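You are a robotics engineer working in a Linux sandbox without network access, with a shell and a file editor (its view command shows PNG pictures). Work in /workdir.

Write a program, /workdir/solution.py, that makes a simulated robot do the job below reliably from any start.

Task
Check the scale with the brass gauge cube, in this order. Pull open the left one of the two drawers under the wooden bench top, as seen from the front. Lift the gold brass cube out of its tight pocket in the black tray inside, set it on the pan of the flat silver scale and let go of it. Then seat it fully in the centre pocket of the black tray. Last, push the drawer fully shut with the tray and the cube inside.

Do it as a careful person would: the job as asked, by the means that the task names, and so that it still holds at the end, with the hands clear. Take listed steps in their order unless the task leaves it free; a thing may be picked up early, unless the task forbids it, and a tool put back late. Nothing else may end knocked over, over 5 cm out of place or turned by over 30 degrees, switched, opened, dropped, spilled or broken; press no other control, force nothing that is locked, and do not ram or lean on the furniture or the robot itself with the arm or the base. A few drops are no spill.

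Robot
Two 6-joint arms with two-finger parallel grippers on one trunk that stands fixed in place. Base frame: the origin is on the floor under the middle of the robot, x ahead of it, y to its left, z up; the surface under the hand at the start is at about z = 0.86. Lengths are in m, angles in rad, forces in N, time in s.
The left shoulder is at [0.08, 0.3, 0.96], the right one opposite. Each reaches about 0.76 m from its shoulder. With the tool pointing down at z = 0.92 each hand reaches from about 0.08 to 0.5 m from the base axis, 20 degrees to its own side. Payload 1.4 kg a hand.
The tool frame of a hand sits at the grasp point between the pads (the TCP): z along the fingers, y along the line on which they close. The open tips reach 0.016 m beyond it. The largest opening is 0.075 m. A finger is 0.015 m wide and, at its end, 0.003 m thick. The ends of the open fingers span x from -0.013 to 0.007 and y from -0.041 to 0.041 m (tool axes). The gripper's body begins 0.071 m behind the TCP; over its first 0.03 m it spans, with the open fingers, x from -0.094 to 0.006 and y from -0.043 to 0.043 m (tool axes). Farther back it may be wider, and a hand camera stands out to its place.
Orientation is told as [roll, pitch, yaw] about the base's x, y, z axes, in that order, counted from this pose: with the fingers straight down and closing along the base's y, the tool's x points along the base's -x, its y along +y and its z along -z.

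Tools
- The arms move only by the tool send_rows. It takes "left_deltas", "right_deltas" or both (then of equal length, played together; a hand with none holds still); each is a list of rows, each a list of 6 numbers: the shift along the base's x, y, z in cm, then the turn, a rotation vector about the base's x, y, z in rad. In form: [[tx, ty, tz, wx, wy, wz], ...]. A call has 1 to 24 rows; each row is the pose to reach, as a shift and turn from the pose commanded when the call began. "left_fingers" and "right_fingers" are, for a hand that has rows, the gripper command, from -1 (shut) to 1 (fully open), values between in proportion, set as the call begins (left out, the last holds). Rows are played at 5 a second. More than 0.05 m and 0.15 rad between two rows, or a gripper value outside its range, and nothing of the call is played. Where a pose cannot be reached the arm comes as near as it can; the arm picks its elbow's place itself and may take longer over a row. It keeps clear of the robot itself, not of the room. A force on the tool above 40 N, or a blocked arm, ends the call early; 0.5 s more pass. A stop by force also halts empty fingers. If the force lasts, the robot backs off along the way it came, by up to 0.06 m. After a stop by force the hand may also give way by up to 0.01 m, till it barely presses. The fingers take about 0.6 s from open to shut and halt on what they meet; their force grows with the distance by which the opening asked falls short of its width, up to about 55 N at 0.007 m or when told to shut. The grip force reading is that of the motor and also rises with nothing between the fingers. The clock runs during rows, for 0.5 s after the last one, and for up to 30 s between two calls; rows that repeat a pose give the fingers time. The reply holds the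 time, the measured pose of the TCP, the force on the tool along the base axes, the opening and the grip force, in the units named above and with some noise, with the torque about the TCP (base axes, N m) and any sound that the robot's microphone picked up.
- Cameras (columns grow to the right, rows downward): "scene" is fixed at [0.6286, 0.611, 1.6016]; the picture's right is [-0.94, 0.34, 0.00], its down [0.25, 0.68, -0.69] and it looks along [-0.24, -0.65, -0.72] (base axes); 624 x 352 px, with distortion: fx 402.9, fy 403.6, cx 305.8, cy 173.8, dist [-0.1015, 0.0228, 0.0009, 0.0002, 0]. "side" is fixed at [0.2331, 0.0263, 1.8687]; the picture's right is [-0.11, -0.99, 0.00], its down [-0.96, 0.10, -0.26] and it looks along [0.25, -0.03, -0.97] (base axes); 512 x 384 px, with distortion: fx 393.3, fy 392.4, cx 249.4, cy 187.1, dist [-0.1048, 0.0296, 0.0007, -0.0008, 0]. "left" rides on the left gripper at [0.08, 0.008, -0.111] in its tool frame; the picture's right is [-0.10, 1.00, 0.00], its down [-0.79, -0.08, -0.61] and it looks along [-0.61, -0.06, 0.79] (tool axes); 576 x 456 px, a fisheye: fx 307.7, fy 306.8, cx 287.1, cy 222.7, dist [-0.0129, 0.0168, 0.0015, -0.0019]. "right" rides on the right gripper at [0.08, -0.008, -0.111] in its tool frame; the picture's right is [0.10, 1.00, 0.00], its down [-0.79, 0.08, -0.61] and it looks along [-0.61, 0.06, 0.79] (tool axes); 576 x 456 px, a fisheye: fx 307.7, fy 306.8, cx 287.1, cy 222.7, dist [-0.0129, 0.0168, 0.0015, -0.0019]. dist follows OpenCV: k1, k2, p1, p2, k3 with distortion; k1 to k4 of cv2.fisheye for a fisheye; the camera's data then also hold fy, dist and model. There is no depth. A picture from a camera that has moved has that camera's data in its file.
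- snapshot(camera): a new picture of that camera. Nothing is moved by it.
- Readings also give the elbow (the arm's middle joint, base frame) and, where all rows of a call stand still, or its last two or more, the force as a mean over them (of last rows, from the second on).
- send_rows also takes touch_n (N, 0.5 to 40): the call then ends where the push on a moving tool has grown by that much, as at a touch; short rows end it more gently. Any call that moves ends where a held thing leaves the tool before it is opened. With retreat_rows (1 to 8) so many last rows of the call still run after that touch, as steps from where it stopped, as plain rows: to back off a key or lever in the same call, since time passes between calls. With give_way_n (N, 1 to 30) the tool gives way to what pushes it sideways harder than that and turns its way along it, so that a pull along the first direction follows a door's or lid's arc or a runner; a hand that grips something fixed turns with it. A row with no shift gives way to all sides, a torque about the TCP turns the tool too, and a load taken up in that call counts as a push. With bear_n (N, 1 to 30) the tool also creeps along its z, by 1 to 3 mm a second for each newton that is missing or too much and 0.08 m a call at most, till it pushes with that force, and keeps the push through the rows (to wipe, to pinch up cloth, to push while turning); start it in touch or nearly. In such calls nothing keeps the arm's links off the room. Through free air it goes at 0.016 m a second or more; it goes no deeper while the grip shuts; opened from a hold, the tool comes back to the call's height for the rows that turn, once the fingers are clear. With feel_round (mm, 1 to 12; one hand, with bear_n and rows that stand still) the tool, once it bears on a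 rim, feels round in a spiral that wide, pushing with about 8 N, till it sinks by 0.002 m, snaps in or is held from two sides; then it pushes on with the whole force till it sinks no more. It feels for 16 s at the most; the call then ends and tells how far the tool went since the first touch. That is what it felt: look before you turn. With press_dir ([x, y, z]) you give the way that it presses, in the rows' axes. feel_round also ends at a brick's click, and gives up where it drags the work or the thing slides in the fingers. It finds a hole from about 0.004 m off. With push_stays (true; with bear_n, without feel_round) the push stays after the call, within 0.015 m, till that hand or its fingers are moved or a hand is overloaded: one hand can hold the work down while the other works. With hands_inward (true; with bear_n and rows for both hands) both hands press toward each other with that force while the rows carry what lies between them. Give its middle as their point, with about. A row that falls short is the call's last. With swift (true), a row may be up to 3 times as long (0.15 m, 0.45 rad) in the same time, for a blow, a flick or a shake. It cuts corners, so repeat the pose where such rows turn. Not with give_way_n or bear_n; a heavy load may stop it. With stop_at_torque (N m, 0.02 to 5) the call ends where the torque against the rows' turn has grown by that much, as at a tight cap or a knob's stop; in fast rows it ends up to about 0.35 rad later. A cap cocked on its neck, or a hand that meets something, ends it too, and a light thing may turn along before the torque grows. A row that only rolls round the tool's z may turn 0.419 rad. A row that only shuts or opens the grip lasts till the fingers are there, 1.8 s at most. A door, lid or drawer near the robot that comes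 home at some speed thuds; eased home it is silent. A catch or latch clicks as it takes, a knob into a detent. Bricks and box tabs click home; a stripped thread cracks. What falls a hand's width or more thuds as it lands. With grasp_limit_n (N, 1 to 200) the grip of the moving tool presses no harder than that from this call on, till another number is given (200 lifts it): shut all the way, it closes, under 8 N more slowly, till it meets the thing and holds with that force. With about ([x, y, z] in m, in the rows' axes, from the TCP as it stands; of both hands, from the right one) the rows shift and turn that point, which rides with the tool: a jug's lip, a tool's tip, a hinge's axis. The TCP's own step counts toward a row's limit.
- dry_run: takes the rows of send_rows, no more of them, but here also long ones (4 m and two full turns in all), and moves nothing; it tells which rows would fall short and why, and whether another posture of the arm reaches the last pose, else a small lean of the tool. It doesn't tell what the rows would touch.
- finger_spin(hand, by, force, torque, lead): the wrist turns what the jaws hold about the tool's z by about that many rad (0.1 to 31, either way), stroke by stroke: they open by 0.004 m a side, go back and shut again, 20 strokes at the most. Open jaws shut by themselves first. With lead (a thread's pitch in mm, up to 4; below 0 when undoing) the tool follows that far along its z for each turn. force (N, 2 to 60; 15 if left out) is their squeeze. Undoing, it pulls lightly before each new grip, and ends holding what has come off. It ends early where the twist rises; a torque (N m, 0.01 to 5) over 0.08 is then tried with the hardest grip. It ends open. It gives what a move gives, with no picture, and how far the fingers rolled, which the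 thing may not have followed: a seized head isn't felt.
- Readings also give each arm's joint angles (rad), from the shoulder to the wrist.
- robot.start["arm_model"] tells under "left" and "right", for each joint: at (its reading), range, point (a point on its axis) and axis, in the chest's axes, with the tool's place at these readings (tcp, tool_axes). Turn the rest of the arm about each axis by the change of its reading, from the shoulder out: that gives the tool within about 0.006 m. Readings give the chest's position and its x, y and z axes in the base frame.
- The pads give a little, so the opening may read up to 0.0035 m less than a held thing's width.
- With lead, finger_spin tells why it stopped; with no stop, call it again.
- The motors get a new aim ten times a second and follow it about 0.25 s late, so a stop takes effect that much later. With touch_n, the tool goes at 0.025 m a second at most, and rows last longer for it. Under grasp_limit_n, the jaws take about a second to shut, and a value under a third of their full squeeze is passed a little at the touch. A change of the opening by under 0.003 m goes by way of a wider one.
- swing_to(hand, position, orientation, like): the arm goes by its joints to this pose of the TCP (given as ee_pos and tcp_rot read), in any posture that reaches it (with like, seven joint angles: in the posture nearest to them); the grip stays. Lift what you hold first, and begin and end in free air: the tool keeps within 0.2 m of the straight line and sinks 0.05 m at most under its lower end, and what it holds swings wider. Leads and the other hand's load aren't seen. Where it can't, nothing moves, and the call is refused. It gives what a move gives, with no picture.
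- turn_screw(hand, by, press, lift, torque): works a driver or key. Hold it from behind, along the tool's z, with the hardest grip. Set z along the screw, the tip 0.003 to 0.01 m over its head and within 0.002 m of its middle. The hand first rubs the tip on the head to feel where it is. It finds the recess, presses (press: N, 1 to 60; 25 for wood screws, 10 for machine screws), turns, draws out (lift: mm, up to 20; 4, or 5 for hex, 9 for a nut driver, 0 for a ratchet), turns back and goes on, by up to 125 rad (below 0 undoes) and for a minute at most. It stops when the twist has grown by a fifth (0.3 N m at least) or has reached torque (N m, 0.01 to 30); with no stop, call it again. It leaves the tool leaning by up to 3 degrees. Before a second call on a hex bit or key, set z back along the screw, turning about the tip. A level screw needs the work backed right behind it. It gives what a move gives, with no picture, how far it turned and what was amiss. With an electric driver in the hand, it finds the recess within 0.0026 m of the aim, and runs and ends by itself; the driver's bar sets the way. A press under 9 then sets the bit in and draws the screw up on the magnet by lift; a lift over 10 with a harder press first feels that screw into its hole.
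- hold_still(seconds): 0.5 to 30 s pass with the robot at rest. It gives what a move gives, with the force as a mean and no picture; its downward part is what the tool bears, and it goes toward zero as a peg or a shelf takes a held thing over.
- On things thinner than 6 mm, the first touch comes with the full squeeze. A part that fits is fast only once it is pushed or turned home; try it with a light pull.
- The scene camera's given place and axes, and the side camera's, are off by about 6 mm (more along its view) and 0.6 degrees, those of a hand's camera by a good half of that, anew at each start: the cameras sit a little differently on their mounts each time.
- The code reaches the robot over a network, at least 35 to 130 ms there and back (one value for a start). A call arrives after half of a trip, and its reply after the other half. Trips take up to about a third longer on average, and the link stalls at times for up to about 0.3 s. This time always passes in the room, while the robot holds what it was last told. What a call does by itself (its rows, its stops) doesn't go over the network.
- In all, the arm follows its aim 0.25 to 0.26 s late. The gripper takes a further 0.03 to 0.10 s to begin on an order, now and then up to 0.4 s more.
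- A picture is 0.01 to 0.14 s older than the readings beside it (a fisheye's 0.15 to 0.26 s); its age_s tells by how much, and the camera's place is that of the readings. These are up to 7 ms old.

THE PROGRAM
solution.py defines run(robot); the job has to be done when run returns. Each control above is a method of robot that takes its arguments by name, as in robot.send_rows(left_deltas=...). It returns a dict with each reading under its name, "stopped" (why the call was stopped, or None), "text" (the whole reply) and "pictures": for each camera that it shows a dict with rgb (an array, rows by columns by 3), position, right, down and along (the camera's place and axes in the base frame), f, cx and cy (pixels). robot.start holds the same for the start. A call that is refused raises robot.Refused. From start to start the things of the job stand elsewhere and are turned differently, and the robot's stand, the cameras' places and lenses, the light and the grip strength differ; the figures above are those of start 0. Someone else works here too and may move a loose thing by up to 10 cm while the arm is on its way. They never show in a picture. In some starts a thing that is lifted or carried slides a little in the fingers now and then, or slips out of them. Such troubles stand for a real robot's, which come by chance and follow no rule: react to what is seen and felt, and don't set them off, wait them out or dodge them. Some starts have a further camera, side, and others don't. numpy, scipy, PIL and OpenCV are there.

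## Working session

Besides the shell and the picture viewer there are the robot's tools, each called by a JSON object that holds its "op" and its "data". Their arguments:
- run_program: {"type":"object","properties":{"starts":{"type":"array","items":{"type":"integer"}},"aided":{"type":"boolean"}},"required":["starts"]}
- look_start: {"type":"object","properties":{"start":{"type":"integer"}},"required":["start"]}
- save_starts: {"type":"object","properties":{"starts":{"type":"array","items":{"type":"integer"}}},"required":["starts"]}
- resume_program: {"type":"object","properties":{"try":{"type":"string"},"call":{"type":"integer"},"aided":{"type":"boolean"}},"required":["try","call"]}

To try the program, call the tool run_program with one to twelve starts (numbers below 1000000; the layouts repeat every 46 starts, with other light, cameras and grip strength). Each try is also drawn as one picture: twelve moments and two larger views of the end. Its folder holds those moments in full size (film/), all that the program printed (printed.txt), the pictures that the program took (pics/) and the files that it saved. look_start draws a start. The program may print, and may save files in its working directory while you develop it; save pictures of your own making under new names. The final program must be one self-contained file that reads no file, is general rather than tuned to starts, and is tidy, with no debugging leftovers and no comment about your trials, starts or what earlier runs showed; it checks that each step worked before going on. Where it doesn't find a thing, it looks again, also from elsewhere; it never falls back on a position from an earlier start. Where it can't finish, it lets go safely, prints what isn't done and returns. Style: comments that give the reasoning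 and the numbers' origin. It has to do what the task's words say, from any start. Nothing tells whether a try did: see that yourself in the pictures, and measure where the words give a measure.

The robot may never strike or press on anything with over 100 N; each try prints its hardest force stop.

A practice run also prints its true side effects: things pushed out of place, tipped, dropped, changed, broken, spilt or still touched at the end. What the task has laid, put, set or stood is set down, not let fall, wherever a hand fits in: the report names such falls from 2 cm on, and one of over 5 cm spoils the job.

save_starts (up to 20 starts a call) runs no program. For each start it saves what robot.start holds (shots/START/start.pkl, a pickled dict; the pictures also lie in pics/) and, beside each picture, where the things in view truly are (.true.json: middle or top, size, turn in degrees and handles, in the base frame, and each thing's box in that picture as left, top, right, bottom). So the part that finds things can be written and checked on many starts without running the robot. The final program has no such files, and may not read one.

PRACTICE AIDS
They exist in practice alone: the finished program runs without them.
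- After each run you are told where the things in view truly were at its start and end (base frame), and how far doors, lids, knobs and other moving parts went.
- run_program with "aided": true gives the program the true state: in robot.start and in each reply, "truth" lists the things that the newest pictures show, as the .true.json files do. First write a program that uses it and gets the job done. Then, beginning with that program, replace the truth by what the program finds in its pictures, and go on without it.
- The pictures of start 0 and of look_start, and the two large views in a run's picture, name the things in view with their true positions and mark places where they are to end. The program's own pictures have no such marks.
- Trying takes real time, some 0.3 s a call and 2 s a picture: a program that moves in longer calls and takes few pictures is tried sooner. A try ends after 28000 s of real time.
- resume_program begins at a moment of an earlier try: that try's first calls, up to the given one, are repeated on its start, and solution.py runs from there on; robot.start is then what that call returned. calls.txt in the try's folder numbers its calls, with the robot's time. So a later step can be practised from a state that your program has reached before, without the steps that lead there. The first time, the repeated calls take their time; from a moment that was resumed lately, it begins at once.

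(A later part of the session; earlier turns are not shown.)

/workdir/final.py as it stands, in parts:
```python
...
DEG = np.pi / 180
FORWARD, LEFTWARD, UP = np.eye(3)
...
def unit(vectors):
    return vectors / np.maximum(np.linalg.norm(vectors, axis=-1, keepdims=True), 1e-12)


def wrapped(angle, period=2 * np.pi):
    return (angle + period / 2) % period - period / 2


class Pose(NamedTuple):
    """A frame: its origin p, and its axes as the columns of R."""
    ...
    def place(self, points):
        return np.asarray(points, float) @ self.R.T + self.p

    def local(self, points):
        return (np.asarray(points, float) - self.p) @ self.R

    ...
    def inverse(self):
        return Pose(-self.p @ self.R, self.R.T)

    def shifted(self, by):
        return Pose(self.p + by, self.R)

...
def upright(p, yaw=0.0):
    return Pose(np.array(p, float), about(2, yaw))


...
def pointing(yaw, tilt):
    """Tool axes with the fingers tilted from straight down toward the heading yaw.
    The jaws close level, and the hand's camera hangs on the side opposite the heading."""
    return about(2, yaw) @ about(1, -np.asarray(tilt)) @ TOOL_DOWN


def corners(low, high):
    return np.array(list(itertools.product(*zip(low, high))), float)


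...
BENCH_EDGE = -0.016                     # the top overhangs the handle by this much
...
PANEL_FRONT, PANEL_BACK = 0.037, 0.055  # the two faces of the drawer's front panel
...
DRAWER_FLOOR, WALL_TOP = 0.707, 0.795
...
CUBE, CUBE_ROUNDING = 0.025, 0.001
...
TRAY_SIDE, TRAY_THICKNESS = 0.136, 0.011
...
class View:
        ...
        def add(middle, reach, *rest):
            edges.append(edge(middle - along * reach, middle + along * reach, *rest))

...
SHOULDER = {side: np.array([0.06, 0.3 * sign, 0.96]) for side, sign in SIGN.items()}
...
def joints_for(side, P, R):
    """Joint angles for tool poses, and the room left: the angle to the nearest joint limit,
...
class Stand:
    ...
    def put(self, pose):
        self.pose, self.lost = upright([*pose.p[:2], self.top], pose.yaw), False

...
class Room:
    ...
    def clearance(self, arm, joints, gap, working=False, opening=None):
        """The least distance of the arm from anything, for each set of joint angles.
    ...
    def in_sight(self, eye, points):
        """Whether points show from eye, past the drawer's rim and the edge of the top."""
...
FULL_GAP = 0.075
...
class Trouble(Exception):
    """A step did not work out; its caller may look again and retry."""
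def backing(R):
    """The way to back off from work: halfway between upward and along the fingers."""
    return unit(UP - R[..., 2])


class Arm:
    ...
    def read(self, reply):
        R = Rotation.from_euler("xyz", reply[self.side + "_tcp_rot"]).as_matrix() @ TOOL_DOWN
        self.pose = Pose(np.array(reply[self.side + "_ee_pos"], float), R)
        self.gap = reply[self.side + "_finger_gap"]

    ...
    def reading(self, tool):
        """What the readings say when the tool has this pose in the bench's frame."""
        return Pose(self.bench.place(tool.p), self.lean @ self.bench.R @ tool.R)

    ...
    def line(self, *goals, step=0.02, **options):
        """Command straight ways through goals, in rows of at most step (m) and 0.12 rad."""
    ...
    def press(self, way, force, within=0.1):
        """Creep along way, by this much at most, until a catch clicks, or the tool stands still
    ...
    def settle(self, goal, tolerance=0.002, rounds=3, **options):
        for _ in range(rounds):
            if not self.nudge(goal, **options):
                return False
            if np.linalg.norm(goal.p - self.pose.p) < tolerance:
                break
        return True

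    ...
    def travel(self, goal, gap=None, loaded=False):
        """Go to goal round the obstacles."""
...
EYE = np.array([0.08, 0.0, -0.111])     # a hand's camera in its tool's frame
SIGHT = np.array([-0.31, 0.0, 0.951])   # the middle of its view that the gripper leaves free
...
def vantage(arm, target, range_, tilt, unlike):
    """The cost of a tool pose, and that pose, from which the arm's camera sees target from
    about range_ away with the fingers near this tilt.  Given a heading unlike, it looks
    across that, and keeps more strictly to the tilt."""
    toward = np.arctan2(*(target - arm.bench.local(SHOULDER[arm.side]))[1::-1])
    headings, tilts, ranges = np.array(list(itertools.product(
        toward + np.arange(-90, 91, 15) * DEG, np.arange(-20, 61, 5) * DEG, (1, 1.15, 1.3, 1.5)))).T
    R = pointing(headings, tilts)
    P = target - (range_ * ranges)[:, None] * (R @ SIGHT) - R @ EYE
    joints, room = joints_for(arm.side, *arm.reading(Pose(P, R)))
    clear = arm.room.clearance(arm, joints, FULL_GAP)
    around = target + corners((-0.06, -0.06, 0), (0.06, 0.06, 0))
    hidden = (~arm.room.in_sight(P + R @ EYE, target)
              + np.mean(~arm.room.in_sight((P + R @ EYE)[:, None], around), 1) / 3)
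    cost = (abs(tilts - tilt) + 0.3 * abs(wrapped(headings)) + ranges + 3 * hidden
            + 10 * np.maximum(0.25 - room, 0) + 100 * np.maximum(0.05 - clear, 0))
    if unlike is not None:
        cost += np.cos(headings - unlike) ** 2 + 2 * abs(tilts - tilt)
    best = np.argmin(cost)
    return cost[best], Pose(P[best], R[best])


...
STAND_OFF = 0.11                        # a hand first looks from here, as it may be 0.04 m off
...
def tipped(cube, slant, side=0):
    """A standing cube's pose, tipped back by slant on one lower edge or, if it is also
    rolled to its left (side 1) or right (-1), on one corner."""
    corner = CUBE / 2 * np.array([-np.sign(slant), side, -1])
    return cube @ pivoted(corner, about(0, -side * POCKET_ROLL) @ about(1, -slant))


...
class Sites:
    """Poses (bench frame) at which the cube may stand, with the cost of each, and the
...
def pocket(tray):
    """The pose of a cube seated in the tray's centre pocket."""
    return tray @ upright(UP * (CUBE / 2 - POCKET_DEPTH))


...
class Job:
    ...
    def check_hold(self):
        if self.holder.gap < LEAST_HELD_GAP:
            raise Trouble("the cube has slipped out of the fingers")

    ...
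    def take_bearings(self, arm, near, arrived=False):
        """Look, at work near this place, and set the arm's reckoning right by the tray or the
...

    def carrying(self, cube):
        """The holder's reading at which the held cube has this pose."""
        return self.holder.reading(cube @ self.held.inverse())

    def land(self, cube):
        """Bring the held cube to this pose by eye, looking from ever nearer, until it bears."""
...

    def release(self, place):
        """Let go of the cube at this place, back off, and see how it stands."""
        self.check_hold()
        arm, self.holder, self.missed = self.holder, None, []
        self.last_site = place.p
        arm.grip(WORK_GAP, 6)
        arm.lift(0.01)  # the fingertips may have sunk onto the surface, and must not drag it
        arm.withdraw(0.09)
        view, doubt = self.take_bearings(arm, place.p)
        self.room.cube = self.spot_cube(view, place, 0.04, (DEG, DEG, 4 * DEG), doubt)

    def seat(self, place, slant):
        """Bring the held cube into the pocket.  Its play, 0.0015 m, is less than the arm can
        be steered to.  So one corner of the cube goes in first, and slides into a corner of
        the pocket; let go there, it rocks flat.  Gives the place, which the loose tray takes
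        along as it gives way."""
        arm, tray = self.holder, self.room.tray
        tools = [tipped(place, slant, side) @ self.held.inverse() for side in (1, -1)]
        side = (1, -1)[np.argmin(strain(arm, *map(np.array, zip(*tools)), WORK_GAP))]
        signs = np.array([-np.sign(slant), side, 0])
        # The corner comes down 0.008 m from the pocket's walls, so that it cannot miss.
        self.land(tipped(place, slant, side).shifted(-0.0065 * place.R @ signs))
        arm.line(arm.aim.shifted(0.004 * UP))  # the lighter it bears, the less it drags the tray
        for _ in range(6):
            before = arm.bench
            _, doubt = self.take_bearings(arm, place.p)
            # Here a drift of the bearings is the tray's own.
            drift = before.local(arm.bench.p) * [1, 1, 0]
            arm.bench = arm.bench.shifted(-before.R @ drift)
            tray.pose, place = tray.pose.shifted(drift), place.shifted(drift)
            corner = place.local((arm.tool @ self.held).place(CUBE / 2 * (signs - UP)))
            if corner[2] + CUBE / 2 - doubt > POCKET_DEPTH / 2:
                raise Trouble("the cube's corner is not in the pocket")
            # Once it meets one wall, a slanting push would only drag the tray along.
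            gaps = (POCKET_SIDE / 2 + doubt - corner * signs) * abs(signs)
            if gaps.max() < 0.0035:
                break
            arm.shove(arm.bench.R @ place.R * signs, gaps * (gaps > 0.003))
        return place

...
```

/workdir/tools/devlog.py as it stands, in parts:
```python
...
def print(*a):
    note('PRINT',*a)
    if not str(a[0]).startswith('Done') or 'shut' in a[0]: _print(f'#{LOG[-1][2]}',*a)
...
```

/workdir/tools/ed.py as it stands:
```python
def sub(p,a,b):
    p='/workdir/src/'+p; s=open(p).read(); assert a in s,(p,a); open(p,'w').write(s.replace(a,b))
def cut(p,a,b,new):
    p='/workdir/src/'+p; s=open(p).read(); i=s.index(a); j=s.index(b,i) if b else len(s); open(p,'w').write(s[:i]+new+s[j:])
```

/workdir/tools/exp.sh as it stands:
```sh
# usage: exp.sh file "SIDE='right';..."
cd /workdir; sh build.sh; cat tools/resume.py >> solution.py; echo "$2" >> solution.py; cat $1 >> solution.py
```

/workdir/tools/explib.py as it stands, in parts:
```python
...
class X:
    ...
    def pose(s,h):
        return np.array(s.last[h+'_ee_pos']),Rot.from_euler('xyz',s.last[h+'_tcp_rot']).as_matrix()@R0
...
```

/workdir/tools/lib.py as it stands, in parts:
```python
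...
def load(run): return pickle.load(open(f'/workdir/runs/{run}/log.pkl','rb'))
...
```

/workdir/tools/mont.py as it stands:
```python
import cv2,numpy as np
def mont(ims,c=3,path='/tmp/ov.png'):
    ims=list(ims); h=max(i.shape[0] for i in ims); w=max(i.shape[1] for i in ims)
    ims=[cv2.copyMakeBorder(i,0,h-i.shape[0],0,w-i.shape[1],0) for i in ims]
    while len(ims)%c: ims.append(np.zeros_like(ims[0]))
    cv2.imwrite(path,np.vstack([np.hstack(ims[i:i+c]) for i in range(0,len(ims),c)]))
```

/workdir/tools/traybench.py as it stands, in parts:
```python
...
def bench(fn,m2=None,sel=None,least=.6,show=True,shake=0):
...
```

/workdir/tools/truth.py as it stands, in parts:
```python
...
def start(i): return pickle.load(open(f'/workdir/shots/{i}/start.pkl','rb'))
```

```bash
cd /workdir && cat src/36_bench.py && cat tools/devlog.py tools/ev.py tools/ed.py build.sh
```

```text
def register_roughly(view):
    """By the longest edge of wood that faces the robot, for a view told in the base frame.
    Gives the bench's frame, whose origin is not yet at the handle; or None."""
    tool = view.tool
    slab = edge((BENCH_EDGE, -0.7, 0.843), (BENCH_EDGE, 0.7, 0.843), (1, 0, 0.5), 0.25, 70)
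    ahead = np.arange(0.25, 0.95, 0.01)[:, None] * FORWARD
    bench, score = slide_edges(view, view.wood, slab, ahead, np.arange(-80, 81, 2) * DEG,
                               0.02, ORIGIN.p)
    if score < 0.3:
        return None
    view.refer_to(bench)
    register_top(view, 0.2)
    return tool @ view.tool.inverse()


def register_left_end(view):
    """By the front of the top and that front's left end.  Tells whether they show."""
    view.refer_to(upright(view.eye * LEFTWARD))
    slab = edge((BENCH_EDGE, -0.6, SLAB_BOTTOM), (BENCH_EDGE, 0.6, SLAB_BOTTOM), UP, 0.08, 60)
    bench, score = slide_edges(view, view.warmth, slab, 3 * SHIFTS * UP,
                               np.arange(-12, 12.1, 1) * DEG, 0.008)
    along = np.arange(-1, 1, 0.005)
    pixels = view.project(bench.place(along[:, None] * LEFTWARD + [BENCH_EDGE, 0, 0.845]))
    votes = np.sign(sample(view.warmth, pixels) - 0.08) * sample(view.free, pixels)
    end = np.argmax(np.cumsum(votes))  # the split with most wood on its right and least on its left
    view.refer_to(bench @ upright((0, along[end] - BENCH_LEFT_END, 0)))
    right, left = votes[max(end - 40, 0):end], votes[end + 1:end + 13]
    return score > 0.4 and right.sum() > 25 and left.sum() < -8


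def front_edges(eye):
    """The long edges of the bench's front, seen from near the handle: where the dark grey
    begins and ends, the top of the wood, and its lower corner if the underside shows."""
    def slope(line):
        return (line[1] - eye[2]) / (line[0] - eye[0])

    corner = (BENCH_EDGE, SLAB_BOTTOM, UP)
    lines = [min((PANEL_FRONT, PANEL_BOTTOM, -UP), (RAIL_FRONT, RAIL_BOTTOM, -UP), key=slope),
             min((PANEL_FRONT, PANEL_TOP, UP), corner, key=slope)]
    if slope(corner) > slope(lines[1]) + 0.04:
        lines.append(corner)
    if eye[2] < BENCH_TOP:
        lines.append((BENCH_EDGE, BENCH_TOP, -UP))
    return np.vstack([edge((x, -0.2, z), (x, 0.2, z), rising, 0.25, 50) for x, z, rising in lines])


def register_front(view):
    """By the edges of the shut drawer's front, from near by.  Tells whether they show."""
    bright = np.percentile(view.light, 80)
    image = view.wood + np.minimum(view.light, bright)
    not_grey = np.float32((view.light > bright - 0.3) | (view.warmth > 0.08))
    panel = np.array(list(itertools.product([PANEL_FRONT], np.linspace(-0.2, 0.2, 21),
                                            (0.7, 0.715, 0.73, 0.78))))

    def astray(points):
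        """The share of the panel's points that miss the dark grey.  The shelf and the floor
        below have long edges too; this tells the panel from them."""
        return np.mean(sample(not_grey * view.free, view.project(points)), -1)

    shifts = np.array(list(itertools.product(np.arange(-0.05, 0.1, 0.004), [0],
                                             np.arange(-0.06, 0.061, 0.003))))
    shares = astray(panel + shifts[:, None])
    rough, _ = slide_edges(view, image, front_edges(view.eye), shifts[shares < shares.min() + 0.1],
                           np.arange(-6, 7, 3) * DEG, 0.003)
    middle = upright(HANDLE_HEIGHT * UP)

    def edges_from(eye):
        return front_edges(eye + middle.p) - np.r_[middle.p, np.zeros(8)]

    fits = [fit_edges(view, image, edges_from, start @ middle, (0.02, 0.001, 0.02), 3 * DEG, 48)
            for start in (ORIGIN, rough)]
    pose, merit = max(((pose @ middle.inverse(), support - astray(pose.place(panel - middle.p)))
                       for pose, support in fits), key=lambda fit: fit[1])
    view.refer_to(pose)
    return merit > 0.45


def register_handle(view, span):
    """By the handle, looked for up to span along the front.  Tells whether it shows.
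    The chrome's glints and dark streaks stand out from the plain panel around it."""
    busy = abs(view.light - cv2.GaussianBlur(view.light, (0, 0), 2))
    busy = cv2.GaussianBlur(np.minimum(busy, 0.1), (0, 0), 2)
    half = HANDLE_LENGTH / 2
    bow = np.vstack([np.linspace((0, -half, 0), (0, half, 0), 24),
                     *(np.linspace((0, y, 0), (PANEL_FRONT, y, 0), 6) for y in (-half, half))])
    beside = np.vstack([np.linspace((0, y + 0.015 * np.sign(y), 0), (0, 2 * y, 0), 12)
                        for y in (-half, half)])
    shifts = np.array(list(itertools.product([0], np.arange(-span, span, 0.003), SHIFTS[:, 0] / 2)))
    means = []
    for points in (bow, beside):
        pixels = view.project(points + shifts[:, None] + HANDLE_HEIGHT * UP)
        free = sample(view.free, pixels)
        means.append(np.sum(sample(busy, pixels) * free, 1)
                     / np.maximum(free.sum(1), 0.8 * len(points)))
    best = np.argmax(means[0] - means[1])
    view.refer_to(upright(shifts[best]))
    return means[0][best] - means[1][best] > 0.02

# ---- development only ----
import pickle, inspect, traceback
LOG=[]; TXT=[]; FITS=[]; LAST={}; START_T={}
def note(*a): TXT.append(' '.join(str(x) for x in a))
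np.set_printoptions(precision=4,suppress=True,linewidth=250)
def things(r): return {x['name']:x for x in r.get('truth',[])}
def mm(x): return (np.array(x)*1000).round(1)
def true_rel(r):
    T=things(r); LAST.update(T); out=''
    if 'brass cube' in T:
        c=T['brass cube']; t=LAST.get('black sample tray middle centre pocket'); p=LAST.get('parts scale pan')
        ref=t if c['centre'][2]<0.83 else p
        if ref: out+=f" TRUE cube rel {mm(upright(ref.get('top',ref.get('centre')),(ref['yaw']+90)*DEG).local(c['centre']))} yaw {wrapped(c['yaw']-ref['yaw'],90):.1f} "+f"tilt {c.get('tilt')}"
    return out
class Spy:
    def __init__(s,robot): s.r=robot; s.start=robot.start; s.Refused=robot.Refused; s.n=0; s.last=robot.start; LAST.update(things(robot.start)); START_T.update(things(robot.start)); LOG.append(('start','',0,None,robot.start))
    def __getattr__(s,name):
        f=getattr(s.r,name)
        def g(**kw):
            r=f(**kw); s.n+=1; st=[]; fr=inspect.currentframe().f_back
            while fr and fr.f_code.co_name!='persist': st.append(fr.f_code.co_name); fr=fr.f_back
            tag='<'.join([x for x in st if x not in('g','run','<module>','<lambda>','follow','line','swing','look','w','move_cube','nudge')][:3])
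            if name=='snapshot':
                LOG.append((tag,kw['camera'],s.n,s.last,r)); note(f'#{s.n} snap {kw["camera"]} {tag}'+true_rel(r))
            elif name!='dry_run':
                s.last=r; sd='left' if 'left_deltas' in kw or kw.get('hand')=='left' else 'right'; LAST.update(things(r))
                extra=[l for l in r['text'].split('\n') if not l.startswith(('left_','right_','chest','time_s','truth')) and 'joints allow' not in l and 'stops so far' not in l]
                rows=kw.get(sd+'_deltas',[[0]*6]); LOG.append((tag,sd,s.n,kw,r))
                note(f'#{s.n} t={r["time_s"]} {sd[0]} {tag} n={len(rows)} d={np.round(np.array(rows[-1][:3])*10,1)} p={r[sd+"_ee_pos"]} F={r[sd+"_ft_force"]} gap={r[sd+"_finger_gap"]}/{r[sd+"_grip_force"]}',r['stopped'] or '',extra or '')
            return r
        return g
def _wrap_fit(name):
    f=globals()[name]
    def w(view,*a):
        t0=view.tool; r=f(view,*a); FITS.append((LOG[-1][2],name,a,r,t0,view.tool)); return r
    globals()[name]=w
for _n in ('find_tray','find_scale','find_cube','register_walls','register_top','register_front','register_handle','register_left_end','register_roughly'): _wrap_fit(_n)
def true_bench():
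    d=START_T.get('left inspection bench drawer')
    if d is None: return None
    h=np.array(d['handles'][0] if not isinstance(d['handles'][0],dict) else d['handles'][0]['centre'],float); a=np.array(d['axis'],float)
    return upright([h[0],h[1],0],np.arctan2(-a[1],-a[0]))
def _wrap_job():
    tb,sc,lk,sh,sv,bg,sb=Job.take_bearings,Job.spot_cube,Job.look,Job.sight_handle,Job.survey,Job.best_grip,Job.survey_bench
    def rel(job,cube):
        ref=job.room.tray.pose if cube.p[2]<0.83 else job.room.scale.pose and job.room.scale.pose@upright(PAN_MIDDLE)
        if ref is None: return str(mm(cube.p))
        q=ref.inverse()@cube
        return f'{mm(q.p+(UP*POCKET_DEPTH if cube.p[2]<0.83 else 0))} yaw {wrapped(q.yaw,np.pi/2)/DEG:.1f} lean {(q.R[:2,2]/DEG).round(1)}'
    def err(arm):
        B=true_bench()
        return '' if B is None else f'err {mm(arm.tool.p-B.local(arm.pose.p)).round()} yaw {(arm.bench.yaw-B.yaw)/DEG:.1f} lean {(turn_vector(arm.lean)/DEG).round(1)}'
    def w(job,arm,near,arrived=False):
        b=arm.bench; v,d=tb(job,arm,near,arrived)
        note('   bearings drift',mm(arm.bench.p-b.p),'lean',(turn_vector(arm.lean)/DEG).round(1),{.005:'LOW',.01:'UNSEEN'}.get(d,''),('held '+rel(job,v.tool@job.held)) if job.holder else ''); return v,d
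    Job.take_bearings=w
    def w(job,*a):
        c=sc(job,*a); note('   spot',c and rel(job,c)); return c
    Job.spot_cube=w
    def w(job,arm):
        h=job.held; v=lk(job,arm)
        if arm is job.holder and h is not job.held and (np.linalg.norm(h.p-job.held.p)>0.002 or abs(grip_tilt(h)-grip_tilt(job.held))>4*DEG):
            note('   in hand',mm(job.held.p),'tilt',round(np.arctan2(-job.held.R[0,2],-job.held.R[2,2])/DEG,1),'change',mm(job.held.p-h.p),(turn_vector(h.R.T@job.held.R)/DEG).round(1),'')
        return v
    Job.look=w
    def w(job,arm,span):
        r=sh(job,arm,span); note('   handle',err(arm)); return r
    Job.sight_handle=w
    def w(job):
        sb(job); note('   bench',err(job.arms[0]))
    Job.survey_bench=w
    def w(job,*a):
        v=sv(job,*a); R=job.room; note('   survey opening',round(R.opening,3),'true',LAST.get('left inspection bench drawer',{}).get('now'),'tray',R.tray.pose and (mm(R.tray.pose.p[:2]),round(R.tray.pose.yaw/DEG)),'scale',R.scale.pose and mm(R.scale.pose.p[:2]),[err(x) for x in job.arms if not x.parked]); return v
    Job.survey=w
    def w(job,weighed):
        r=bg(job,weighed); note(f'   grip cost {r[0]:.1f} {r[1].side} heading {wrapped(r[2])/DEG:.0f} tilt {r[3]/DEG:.0f} opening {job.room.opening:.3f}'); return r
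    Job.best_grip=w
_wrap_job()
def _plain(x):
    if isinstance(x,Pose): return ('Pose',x.p,x.R)
    if isinstance(x,(tuple,list)): return [_plain(y) for y in x]
    return x
def save():
    pickle.dump(LOG,open('log.pkl','wb')); pickle.dump(_plain(FITS),open('fits.pkl','wb')); open('log.txt','w').write('\n'.join(TXT)+'\n')
_print=print
def print(*a):
    note('PRINT',*a)
    if not str(a[0]).startswith('Done') or 'shut' in a[0]: _print(f'#{LOG[-1][2]}',*a)
_run=run
def run(robot):
    try: _run(Spy(robot))
    except Exception: note(traceback.format_exc()); raise
    finally: save()
_is_seated=is_seated
def is_seated(views,place):
    out=[]
    for view in views:
        c=find_cube(view,place,0.025,6*DEG)
        if c is None: out.append('none'); continue
        s=unit(c.p-view.eye); h=unit(s*[1,1,0])
        out.append(f'az{np.arctan2(h[1],h[0])/DEG:.0f} el{np.arcsin(-s[2])/DEG:.0f} r{np.linalg.norm(c.p-view.eye):.2f} along {c.R[:,2]@h/DEG:.1f} across {c.R[:,2]@np.cross(UP,h)/DEG:.1f} off {1000*np.linalg.norm(np.cross(c.p-place.p,s)):.1f}')
    r=_is_seated(views,place); note('   inspect',r,' | '.join(out),true_rel(LOG[-1][4])); return r
import sys,re
for run in sys.argv[1:]:
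    print('==',run); n=0; last=None; seen={}
    for l in open(f'/workdir/runs/{run}/log.txt'):
        m=re.match(r'#(\d+) ',l)
        if m: n=int(m.group(1))
        l=re.sub(r'\s+',' ',l).replace('[ ','[').replace(', ',' ').replace('array','').strip()
        if m:
            if ('stopped' in l or 'leaves' in l or 'thud' in l or 'out of reach' in l) and seen.setdefault('s',0)<6: seen['s']+=1; print(re.sub(r' n=\d+ d=\[[^]]*\]| t=[\d.]+|\(the readings.*','',l)[:190])
        elif l.startswith(('handle','bench','survey','grip cost','PRINT','Trace','inspect')) and l!=last and seen.setdefault(l[:9],0)<9: print(n,l[:200]); last=l; seen[l[:9]]+=1
def sub(p,a,b):
    p='/workdir/src/'+p; s=open(p).read(); assert a in s,(p,a); open(p,'w').write(s.replace(a,b))
def cut(p,a,b,new):
    p='/workdir/src/'+p; s=open(p).read(); i=s.index(a); j=s.index(b,i) if b else len(s); open(p,'w').write(s[:i]+new+s[j:])
cd /workdir; cat src/[0-9][0-9]_*.py > final.py; if [ "$1" = final ]; then cp final.py solution.py; else cat final.py tools/devlog.py > solution.py; fi; python3 -c "import solution"
```

```bash
cd /workdir && cp -r src src_v12 && cat tools/lib.py tools/mkexp.py | head -120; grep -h "survey opening" runs/04[0-35-9]*/log.txt | awk '{print}' | head -5; ls runs | sed 's/_start.*//' | sort | uniq -c | tail -12; du -sh runs; df -h /workdir | tail -1
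```

```text
import sys,glob,pickle; sys.path.insert(0,'/workdir/tools')
exec(''.join(open(f).read() for f in sorted(glob.glob('/workdir/src/[0-9][0-9]_*.py'))))
from mont import mont
np.set_printoptions(precision=4,suppress=True,linewidth=200)
def load(run): return pickle.load(open(f'/workdir/runs/{run}/log.pkl','rb'))
def pics(run): return [(t,s,p,R,list(r['pictures'].values())[0],r) for t,s,p,R,r in load(run) if r.get('pictures')]
def big(v,k=2,gamma=0.6,mask=True):
    im=cv2.resize(v.rgb[...,::-1],None,fx=k,fy=k,interpolation=cv2.INTER_CUBIC); im=(np.clip(im/255.,0,1)**gamma*255).astype('uint8').copy()
    if mask:
        m=cv2.resize(v.free,None,fx=k,fy=k,interpolation=cv2.INTER_NEAREST).astype('uint8'); cv2.drawContours(im,cv2.findContours(m,cv2.RETR_LIST,cv2.CHAIN_APPROX_NONE)[0],-1,(255,0,255),1)
    return im
def dots(im,v,P,col=(0,255,0),k=2,r=1):
    for p in v.project(P).reshape(-1,2):
        if p[0]>-900: cv2.circle(im,tuple(((p*k+(k-1)/2)*16).astype(int)),int(r*16),col,-1,cv2.LINE_AA,4)
def wire(im,v,pose,lo,hi,col=(0,255,0),k=2):
    C=corners(lo,hi)
    for i in range(8):
        for j in range(i):
            if bin(i^j).count('1')==1:
                uv=v.project(pose.place(np.linspace(C[i],C[j],40)))
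                for p,q in zip(uv,uv[1:]):
                    if p[0]>-900 and q[0]>-900: cv2.line(im,tuple(((p*k+(k-1)/2)*16).astype(int)),tuple(((q*k+(k-1)/2)*16).astype(int)),col,1,cv2.LINE_AA,4)
def T(r): return {x['name']:x for x in r['truth']}
def unplain(x):
    if isinstance(x,(tuple,list)):
        if len(x)==3 and isinstance(x[0],str) and x[0]=='Pose': return Pose(x[1],x[2])
        return [unplain(y) for y in x]
    return x
def fits(run): return unplain(pickle.load(open(f'/workdir/runs/{run}/fits.pkl','rb')))
def snaps(run):
    out={}; L=load(run); s0=L[0][4]
    if 'left' not in s0.get('pictures',{}): s0=dict(L[1][4]); s0['pictures']={**L[2][4]['pictures'],**L[3][4]['pictures']}
    mount={sd:Arm.camera_pose(s0['pictures'][sd]).inverse()@Pose(np.array(s0[sd+'_ee_pos']),Rotation.from_euler('xyz',s0[sd+'_tcp_rot']).as_matrix()@TOOL_DOWN) for sd in SIGN}
    for t,sd,n,last,r in L:
        if t!='start' and r.get('pictures'):
            if sd in SIGN:
                tool=Arm.camera_pose(r['pictures'][sd])@mount[sd]
                out[n]=(t,lambda r=r,sd=sd,tool=tool,last=last: View(r['pictures'][sd],tool,last[sd+'_finger_gap']),r)
            else: out[n]=(t,lambda r=r,sd=sd: View(r['pictures'][sd]),r)
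    return out
def refer(v,tool): v.refer_to(v.tool@tool.inverse())
def overlay(run,n,k=2,crop=None,gamma=.7,S=None):
    S=S or snaps(run); v=S[n][1](); im=big(v,k,gamma); c=None
    for m,name,a,r,t0,t1 in fits(run):
        if m!=n or r is None: continue
        refer(v,t1)
        if name=='find_tray':
            wire(im,v,r,(-.068,-.068,-.011),(.068,.068,0),(0,255,0),k); wire(im,v,r,(-.014,-.014,0),(.014,.014,0),(0,255,255),k)
        if name=='find_scale': wire(im,v,r,(-.11,-.085,0),(.11,.085,0),(0,255,0),k)
        if name=='find_cube': wire(im,v,r,[-CUBE/2]*3,[CUBE/2]*3,(255,0,0),k); c=v.project(r.p)
        if name=='register_front': dots(im,v,front_edges(v.eye)[:,:3],(0,255,0),k)
        if name=='register_handle': wire(im,v,ORIGIN,(0,-.064,.752),(.037,.064,.764),(0,0,255),k)
        if name=='register_drawer_':
            for lo,hi in DRAWER: wire(im,v,upright(-r*FORWARD),lo,hi,(0,160,255),k)
        if name in('register_top','register_left_end'): wire(im,v,ORIGIN,*BENCH[0],(0,0,255),k)
    if crop:
        c=np.clip(c if c is not None else (288,200),crop,(576-crop,456-crop)).astype(int)*k; im=im[c[1]-crop*k:c[1]+crop*k,c[0]-crop*k:c[0]+crop*k].copy()
    cv2.putText(im,f'{run[4:]} #{n}',(4,20),0,.7,(0,255,255),2)
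    return im
import json
def cpic(run,n):
    f=glob.glob(f'/workdir/runs/{run}/pics/{n:03d}_*.png')[0]; d=json.load(open(f[:-3]+'json')); d['rgb']=cv2.imread(f)[...,::-1].copy(); return d,f.split('_')[-1][:-4]
def cview(run,n,gap=0.025):
    d,sd=cpic(run,n); s=1 if sd=='left' else -1
    M=np.array([[-0.10*s,1,0],[-0.79,-0.08*s,-0.61],[-0.61,-0.06*s,0.79]])
    mount=Pose(np.array([0.08,0.008*s,-0.111]),turn(turn_vector(M.T))).inverse()
    return View(d,Arm.camera_pose(d)@mount,gap)
# usage: mkexp.py RUN CALL body.py  -> solution.py for resume_program
import sys,subprocess
exec(open('/workdir/tools/lib.py').read())
run,call,body=sys.argv[1],int(sys.argv[2]),sys.argv[3]
L=load(run); d=T(L[0][4])['left inspection bench drawer']
h=np.array(d['handles'][0] if not isinstance(d['handles'][0],dict) else d['handles'][0]['centre'],float); a=np.array(d['axis'],float)
known={}; side=None
for x in L:
    if x[2]<=call:
        known.update(T(x[-1])); side=x[1] if x[1] in SIGN else side
subprocess.run(['sh','tools/exp.sh',body,f"SIDE={side!r}; BENCH_=upright([{h[0]},{h[1]},0],{np.arctan2(-a[1],-a[0])}); OPEN={known['left inspection bench drawer']['now']}"])
print(side,known['left inspection bench drawer']['now'])
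   survey opening 0.378 true 0.3804 tray (array([-205.8,  -48.8]), -1) scale None ['err [ 4. -6. -8.] yaw -0.5 lean [-2.  -0.5 -1.1]']
   survey opening 0.378 true 0.3804 tray (array([-205.8,  -48.8]), -1) scale [ 132.3 -206.9] ['err [-10.  -5.  -6.] yaw -0.5 lean [-1.5 -3.7 -3.1]']
   survey opening 0.378 true 0.3804 tray (array([-219.2,  -12.9]), 3) scale [ 132.3 -206.9] ['err [-7. 16.  3.] yaw -0.5 lean [0.5 4.7 0.1]']
   survey opening 0.368 true 0.3709 tray (array([-202. , -276.4]), -1) scale None ['err [-0. -6. -3.] yaw 0.0 lean [-2.2 -1.6  2.1]']
   survey opening 0.368 true 0.3709 tray (array([-202. , -276.4]), -1) scale [ 126.9 -195.9] ['err [-6. -6. -7.] yaw 0.0 lean [-2.3 -2.2  0.1]']
      8 038
     12 039
      4 040
      4 041
      6 042
     12 043
     12 044
      5 045
      1 046
      1 047
      1 048
      1 049
7.9G	runs
/dev/vda        252G   11G   71G  13% /
```

```bash
cd /workdir && ls runs/044_start1021 && sed -n 70,100p runs/044_start1021/calls.txt | cut -c1-260
```

```text
calls.txt
film
film.png
pics
printed.txt
solution.py
70 120.2 s snapshot
71 123.5 s send_rows
72 124.5 s send_rows
73 125.5 s send_rows
74 126.5 s send_rows
75 127.5 s send_rows
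76 128.6 s send_rows
77 129.8 s send_rows
78 131.3 s send_rows
79 131.8 s snapshot
80 135.9 s send_rows
81 138.2 s send_rows
82 138.7 s snapshot
83 144.9 s send_rows
84 150.0 s send_rows
85 152.0 s send_rows
86 152.8 s send_rows
87 158.0 s send_rows
88 159.2 s send_rows
89 160.2 s send_rows
90 160.9 s send_rows
91 162.7 s send_rows
92 164.1 s send_rows
93 167.9 s send_rows
94 168.3 s snapshot
95 176.0 s send_rows
96 176.4 s snapshot
97 178.8 s send_rows
98 179.8 s send_rows
99 180.3 s snapshot
100 181.7 s send_rows
```

```bash
cd /workdir && cat > tools/states.py <<'EOF'
# states (bench, opening, tray, scale) gathered from dev logs
import re,glob,pickle,os
exec(open('/workdir/tools/lib.py').read())
def states(pattern='runs/0[34]*'):
    out=[]
    for d in sorted(glob.glob('/workdir/'+pattern)):
        if not os.path.exists(d+'/log.txt'): continue
        st=int(d.split('start')[-1].split('_')[0]); last=None
        for l in open(d+'/log.txt'):
            m=re.match(r'\s+survey opening ([\d.]+) true \S+ tray \(array\(\[\s*([-\d.]+)\s*,\s*([-\d.]+)\s*\]\), ([-\d]+)\) scale \[\s*([-\d.]+)\s+([-\d.]+)\s*\]',l)
            if m: last=tuple(map(float,m.groups()))
        if last: out.append((os.path.basename(d),st%46,last))
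    return out
class Fake:
    Refused=Exception
    def __init__(s,start): s.start=start
_S={}
def make_job(layout,opening,tx,ty,tyaw,sx,sy):
    if layout not in _S:
        s=pickle.load(open(f'/workdir/shots/{layout}/start.pkl','rb'))
        tr=json.load(open(glob.glob(f'/workdir/shots/{layout}/pics/*scene.true.json')[0]))
        _S[layout]=(s,tr)
    s,tr=_S[layout]
    tr=tr if isinstance(tr,list) else tr.get('things',tr)
    d=[x for x in tr if x['name']=='left inspection bench drawer'][0]
    h=np.array(d['handles'][0] if not isinstance(d['handles'][0],dict) else d['handles'][0]['centre'],float); a=np.array(d['axis'],float)
    job=Job(Fake(s)); B=upright([h[0],h[1],0],np.arctan2(-a[1],-a[0]))
    for arm in job.arms: arm.bench=B; arm.aim=arm.pose=arm.rest
    job.room.opening=opening; job.room.tray.put(upright([tx/1000,ty/1000,0],tyaw*DEG)); job.room.scale.put(upright([sx/1000,sy/1000,0],0))
    return job
EOF
cat > /tmp/v1.py <<'EOF'
exec(open('/workdir/tools/states.py').read())
S=states(); print(len(S))
d=np.array([s[2][1]/1000-(PANEL_BACK-s[2][0])-0.068 for s in S]); print('tray edge to panel',np.percentile(d,[0,5,25,50,75,100]))
d=np.array([BENCH_EDGE-s[2][1]/1000-0.068 for s in S]); print('tray edge to top edge',np.percentile(d,[0,5,25,50,75,100]))
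d=np.array([0.33-abs(s[2][2])/1000-0.068 for s in S]); print('tray edge to wall',np.percentile(d,[0,5,25,50,75,100]))
j=make_job(S[0][1],*S[0][2]); print(j.arms[0].bench)
pickle.dump(S,open('/tmp/states.pkl','wb'))
EOF
python3 /tmp/v1.py
```

```text
51
tray edge to panel [0.0109 0.0142 0.0402 0.0522 0.1657 0.2348]
tray edge to top edge [-0.0393 -0.0028  0.0324  0.1112  0.1319  0.1963]
tray edge to wall [-0.0154 -0.0006  0.1127  0.1144  0.2191  0.256 ]
Pose(p=array([0.676, 0.034, 0.   ]), R=array([[ 1.,  0.,  0.],
       [-0.,  1.,  0.],
       [ 0.,  0.,  1.]]))
```

```bash
cd /workdir && cat > /tmp/v2.py <<'EOF'
exec(open('/workdir/tools/states.py').read())
S=pickle.load(open('/tmp/states.pkl','rb'))
old=vantage
def mk(W,HALF,CL):
  def new(arm, target, range_, tilt, unlike):
    toward = np.arctan2(*(target - arm.bench.local(SHOULDER[arm.side]))[1::-1])
    headings, tilts, ranges = np.array(list(itertools.product(
        toward + np.arange(-90, 91, 15) * DEG, np.arange(-20, 61, 5) * DEG, (1, 1.15, 1.3, 1.5)))).T
    R = pointing(headings, tilts)
    P = target - (range_ * ranges)[:, None] * (R @ SIGHT) - R @ EYE
    joints, room = joints_for(arm.side, *arm.reading(Pose(P, R)))
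    clear = arm.room.clearance(arm, joints, FULL_GAP)
    g=np.linspace(-HALF,HALF,7)
    around = target + np.array(list(itertools.product(g,g,[0])))
    hidden = (~arm.room.in_sight(P + R @ EYE, target)
              + W*np.mean(~arm.room.in_sight((P + R @ EYE)[:, None], around), 1) )
    cost = (abs(tilts - tilt) + 0.3 * abs(wrapped(headings)) + ranges + 3 * hidden
            + 10 * np.maximum(0.25 - room, 0) + CL * np.maximum(0.05 - clear, 0))
    if unlike is not None:
        cost += np.cos(headings - unlike) ** 2 + 2 * abs(tilts - tilt)
    best = np.argmin(cost)
    return cost[best], Pose(P[best], R[best])
  return new
def trial(v):
    rows=[]
    for name,lay,st in S:
        job=make_job(lay,*st); room=job.room; place=pocket(room.tray.pose)
        g=np.linspace(-.068,.068,15); pts=room.tray.pose.place(np.array(list(itertools.product(g,g,[0]))))
        for h in (0.3,1.1,1.9,2.7):
            res=[]
            for k in range(2):
                (c,pose),arm=min(((v(a,place.p,0.2,30*DEG,h),a) for a in job.arms),key=lambda o:o[0][0])
                eye=pose.place(EYE); h=np.arctan2(*(place.p-eye)[1::-1]); el=np.arcsin(unit(eye-place.p)[2])
                room.opening-=0.012; hid=np.mean(~room.in_sight(eye,pts)); room.opening+=0.012
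                j,r=joints_for(arm.side,*arm.reading(pose))
                res+=[hid,h,el/DEG,r,room.clearance(arm,j,FULL_GAP),np.linalg.norm(eye-place.p)]
            rows.append([max(res[0],res[6]),abs(wrapped(res[1]-res[7],np.pi))/DEG,min(res[2],res[8]),max(res[2],res[8]),min(res[3],res[9]),min(res[4],res[10]),max(res[5],res[11])])
    rows=np.array(rows)
    for n,c in zip('hidden apart elmin elmax room clear range'.split(),rows.T): print('  ',n,np.percentile(c,[0,5,25,50,75,95,100]).round(3))
    return rows
print('old'); trial(old)
for a in [(2,.09,200),(3,.09,200),(5,.09,300)]: print(a); trial(mk(*a))
EOF
python3 /tmp/v2.py
```

```text
old
   hidden [0.    0.    0.    0.089 0.234 0.289 0.6  ]
   apart [15.    58.975 75.    77.036 85.551 90.    90.   ]
   elmin [41.945 41.945 41.945 41.945 41.945 41.945 46.945]
   elmax [41.945 41.945 41.945 41.945 46.945 56.945 61.945]
   room [0.247 0.27  0.501 0.736 0.92  1.025 1.165]
   clear [0.048 0.049 0.049 0.049 0.05  0.056 0.069]
   range [0.2  0.2  0.23 0.23 0.23 0.26 0.3 ]
(2, 0.09, 200)
   hidden [0.    0.    0.    0.    0.013 0.067 0.08 ]
   apart [15.    45.    67.99  75.    80.987 90.    90.   ]
   elmin [41.945 41.945 41.945 41.945 41.945 41.945 51.945]
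   elmax [41.945 41.945 41.945 41.945 51.945 56.945 66.945]
   room [0.247 0.261 0.447 0.731 0.894 1.047 1.168]
   clear [0.049 0.049 0.051 0.052 0.056 0.069 0.069]
   range [0.2  0.23 0.23 0.23 0.23 0.26 0.3 ]
(3, 0.09, 200)
   hidden [0.    0.    0.    0.    0.013 0.067 0.08 ]
   apart [15.    45.    67.99  75.    80.987 90.    90.   ]
   elmin [41.945 41.945 41.945 41.945 41.945 41.945 51.945]
   elmax [41.945 41.945 41.945 41.945 51.945 56.945 66.945]
   room [0.247 0.261 0.447 0.731 0.894 1.047 1.168]
   clear [0.049 0.049 0.051 0.052 0.056 0.069 0.069]
   range [0.2  0.23 0.23 0.23 0.23 0.26 0.3 ]
(5, 0.09, 300)
   hidden [0.    0.    0.    0.    0.013 0.067 0.08 ]
   apart [15.    45.    67.99  75.    80.201 90.    90.   ]
   elmin [41.945 41.945 41.945 41.945 41.945 41.945 51.945]
   elmax [41.945 41.945 41.945 41.945 51.945 56.945 66.945]
   room [0.247 0.272 0.469 0.74  0.901 1.06  1.168]
   clear [0.049 0.05  0.051 0.052 0.057 0.069 0.069]
   range [0.2  0.23 0.23 0.23 0.23 0.26 0.3 ]
```

```bash
cd /workdir && cat > /tmp/e1.py <<'EOF'
exec(open('/workdir/tools/ed.py').read())
sub('70_plan.py','''    around = target + corners((-0.06, -0.06, 0), (0.06, 0.06, 0))
    hidden = (~arm.room.in_sight(P + R @ EYE, target)
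              + np.mean(~arm.room.in_sight((P + R @ EYE)[:, None], around), 1) / 3)
    cost = (abs(tilts - tilt) + 0.3 * abs(wrapped(headings)) + ranges + 3 * hidden
            + 10 * np.maximum(0.25 - room, 0) + 100 * np.maximum(0.05 - clear, 0))
''','''    # The drawer's rim should hide nothing of a tray there, even if it stands 0.02 m off.
    across = np.linspace(-1, 1, 7) * (TRAY_SIDE / 2 + 0.02)
    around = target + np.array(list(itertools.product(across, across, [0])))
    hidden = (~arm.room.in_sight(P + R @ EYE, target)
              + 2 * np.mean(~arm.room.in_sight((P + R @ EYE)[:, None], around), 1))
    cost = (abs(tilts - tilt) + 0.3 * abs(wrapped(headings)) + ranges + 3 * hidden
            + 10 * np.maximum(0.25 - room, 0) + 200 * np.maximum(0.05 - clear, 0))
''')
cut('80_job.py','    def carrying(self, cube):','    def release(self, place):','''    def land(self, cube, exact=False):
        """Bring the held cube to this pose by eye, looking from ever nearer, until it bears.
        Only for an exact slant does the tool make up for the cube's pivoting in the fingers."""
        arm, planned = self.holder, (cube @ self.held.inverse()).R

        def carrying(offset):
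            R = (cube @ self.held.inverse()).R if exact else planned
            return arm.reading(Pose(cube.p + offset - R @ self.held.p, R))

        arm.travel(carrying(STAND_OFF * backing(planned)), loaded=True)
        for count, offset in enumerate((0.05 * backing(planned), 0.025 * UP, 0.01 * UP)):
            self.take_bearings(arm, cube.p, count == 0)
            goal = carrying(offset)
            if not arm.settle(goal, 0.003 if count else 0.006):
                self.check_hold()
                raise Trouble("the hand was stopped on its way with the cube")
            if np.linalg.norm((goal.p - arm.pose.p)[:2]) > 0.015:  # friction leaves 0.005 m
                raise Trouble("the cube's place has turned out to be beyond reach")
        arm.press(-UP, 4)

''')
sub('80_job.py','self.land(tipped(place, slant, side).shifted(-0.0065 * place.R @ signs))','self.land(tipped(place, slant, side).shifted(-0.0065 * place.R @ signs), exact=True)')
EOF
python3 /tmp/e1.py && grep -n "carrying" src/*.py tools/devlog.py; sh build.sh; awk 'length>100' final.py
cat > /tmp/m1.py <<'EOF'
# horizontal miss after settle in land, from logs: the last settle row of each group tells what was still missing
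import re,glob
import numpy as np
vals=[]
for f in sorted(glob.glob('/workdir/runs/04[0-35]*/log.txt'))+sorted(glob.glob('/workdir/runs/039*/log.txt')):
    L=open(f).read().split('\n'); grp=[]
    for l in L:
        m=re.match(r'#(\d+) t=\S+ \w settle<land\S* n=\d+ d=\[([^]]*)\]',l)
        if m: grp.append((int(m.group(1)),np.array(m.group(2).split(),float)))
        elif grp:
            if len(grp)==3: vals.append((np.linalg.norm(grp[-1][1][:2]),f.split('/')[-2],grp[-1][0]))
            grp=[]
vals.sort(reverse=True); print(len(vals),vals[:12])
EOF
python3 /tmp/m1.py
```

```text
src/80_job.py:416:        def carrying(offset):
src/80_job.py:420:        arm.travel(carrying(STAND_OFF * backing(planned)), loaded=True)
src/80_job.py:423:            goal = carrying(offset)
165 [(np.float64(4.6097722286464435), '043_start30', 170), (np.float64(4.527692569068709), '045_start1021', 160), (np.float64(3.920459156782532), '043_start37', 122), (np.float64(3.889730067755345), '043_start41', 126), (np.float64(3.8013155617496426), '042_start17', 167), (np.float64(3.7), '041_start44', 49), (np.float64(3.324154027718932), '043_start30', 132), (np.float64(3.255764119219941), '045_start1015', 127), (np.float64(3.1780497164141406), '040_start44', 321), (np.float64(3.1064449134018135), '042_start17', 171), (np.float64(3.0675723300355937), '042_start2', 102), (np.float64(2.745906043549196), '039_start37', 173)]
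```

```bash
cd /workdir && cat > /tmp/v3.py <<'EOF'
exec(open('/workdir/tools/states.py').read())
S=pickle.load(open('/tmp/states.pkl','rb'))
seen=set(); ims=[]
for name,lay,st in S:
    job=make_job(lay,*st); room=job.room; B=job.arms[0].bench
    key=(round(B.p[0],2),round(B.p[1],2),round(B.yaw,1))
    if key in seen: continue
    seen.add(key)
    xs=np.arange(PANEL_BACK-room.opening+0.015,0.1,0.02); ys=np.arange(-0.315,0.316,0.035)
    tray=room.tray.pose; room.tray.pose=None
    cubes=[upright([x,y,DRAWER_FLOOR+CUBE/2],a*DEG) for x in xs for y in ys for a in (0,30,60)]
    E=Sites(room,cubes).effort.min((0,2,3)).reshape(len(xs),len(ys),3).min(-1)
    k=600; im=np.full((int(.75*k),int(.8*k),3),255,np.uint8)
    px=lambda x,y:(int((0.4-y)*k),int((0.3-x)*k))
    for i,x in enumerate(xs):
        for j,y in enumerate(ys):
            e=E[i,j]; col=(0,200,0) if e<12 else (0,220,220) if e<60 else (0,140,255) if e<1000 else (0,0,220)
            cv2.rectangle(im,px(x-.01,y-.0175),px(x+.01,y+.0175),col,-1)
    cv2.line(im,px(BENCH_EDGE,.4),px(BENCH_EDGE,-.4),(0,0,0),2)
    cv2.polylines(im,[np.array([px(*p[:2]) for p in tray.place([[.068,.068,0],[.068,-.068,0],[-.068,-.068,0],[-.068,.068,0]])])],True,(0,0,0),2)
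    cv2.circle(im,px(*room.scale.pose.p[:2]),30,(90,90,90),2)
    cv2.putText(im,f'{name[4:]} {key[0]} {key[1]} {key[2]}',(4,20),0,.6,(0,0,0),2); ims.append(im)
print(len(ims)); mont(ims,4,'/tmp/ov.png')
EOF
time python3 /tmp/v3.py
```

```text
14
real	1m35.093s
user	1m28.463s
sys	0m6.807s
```

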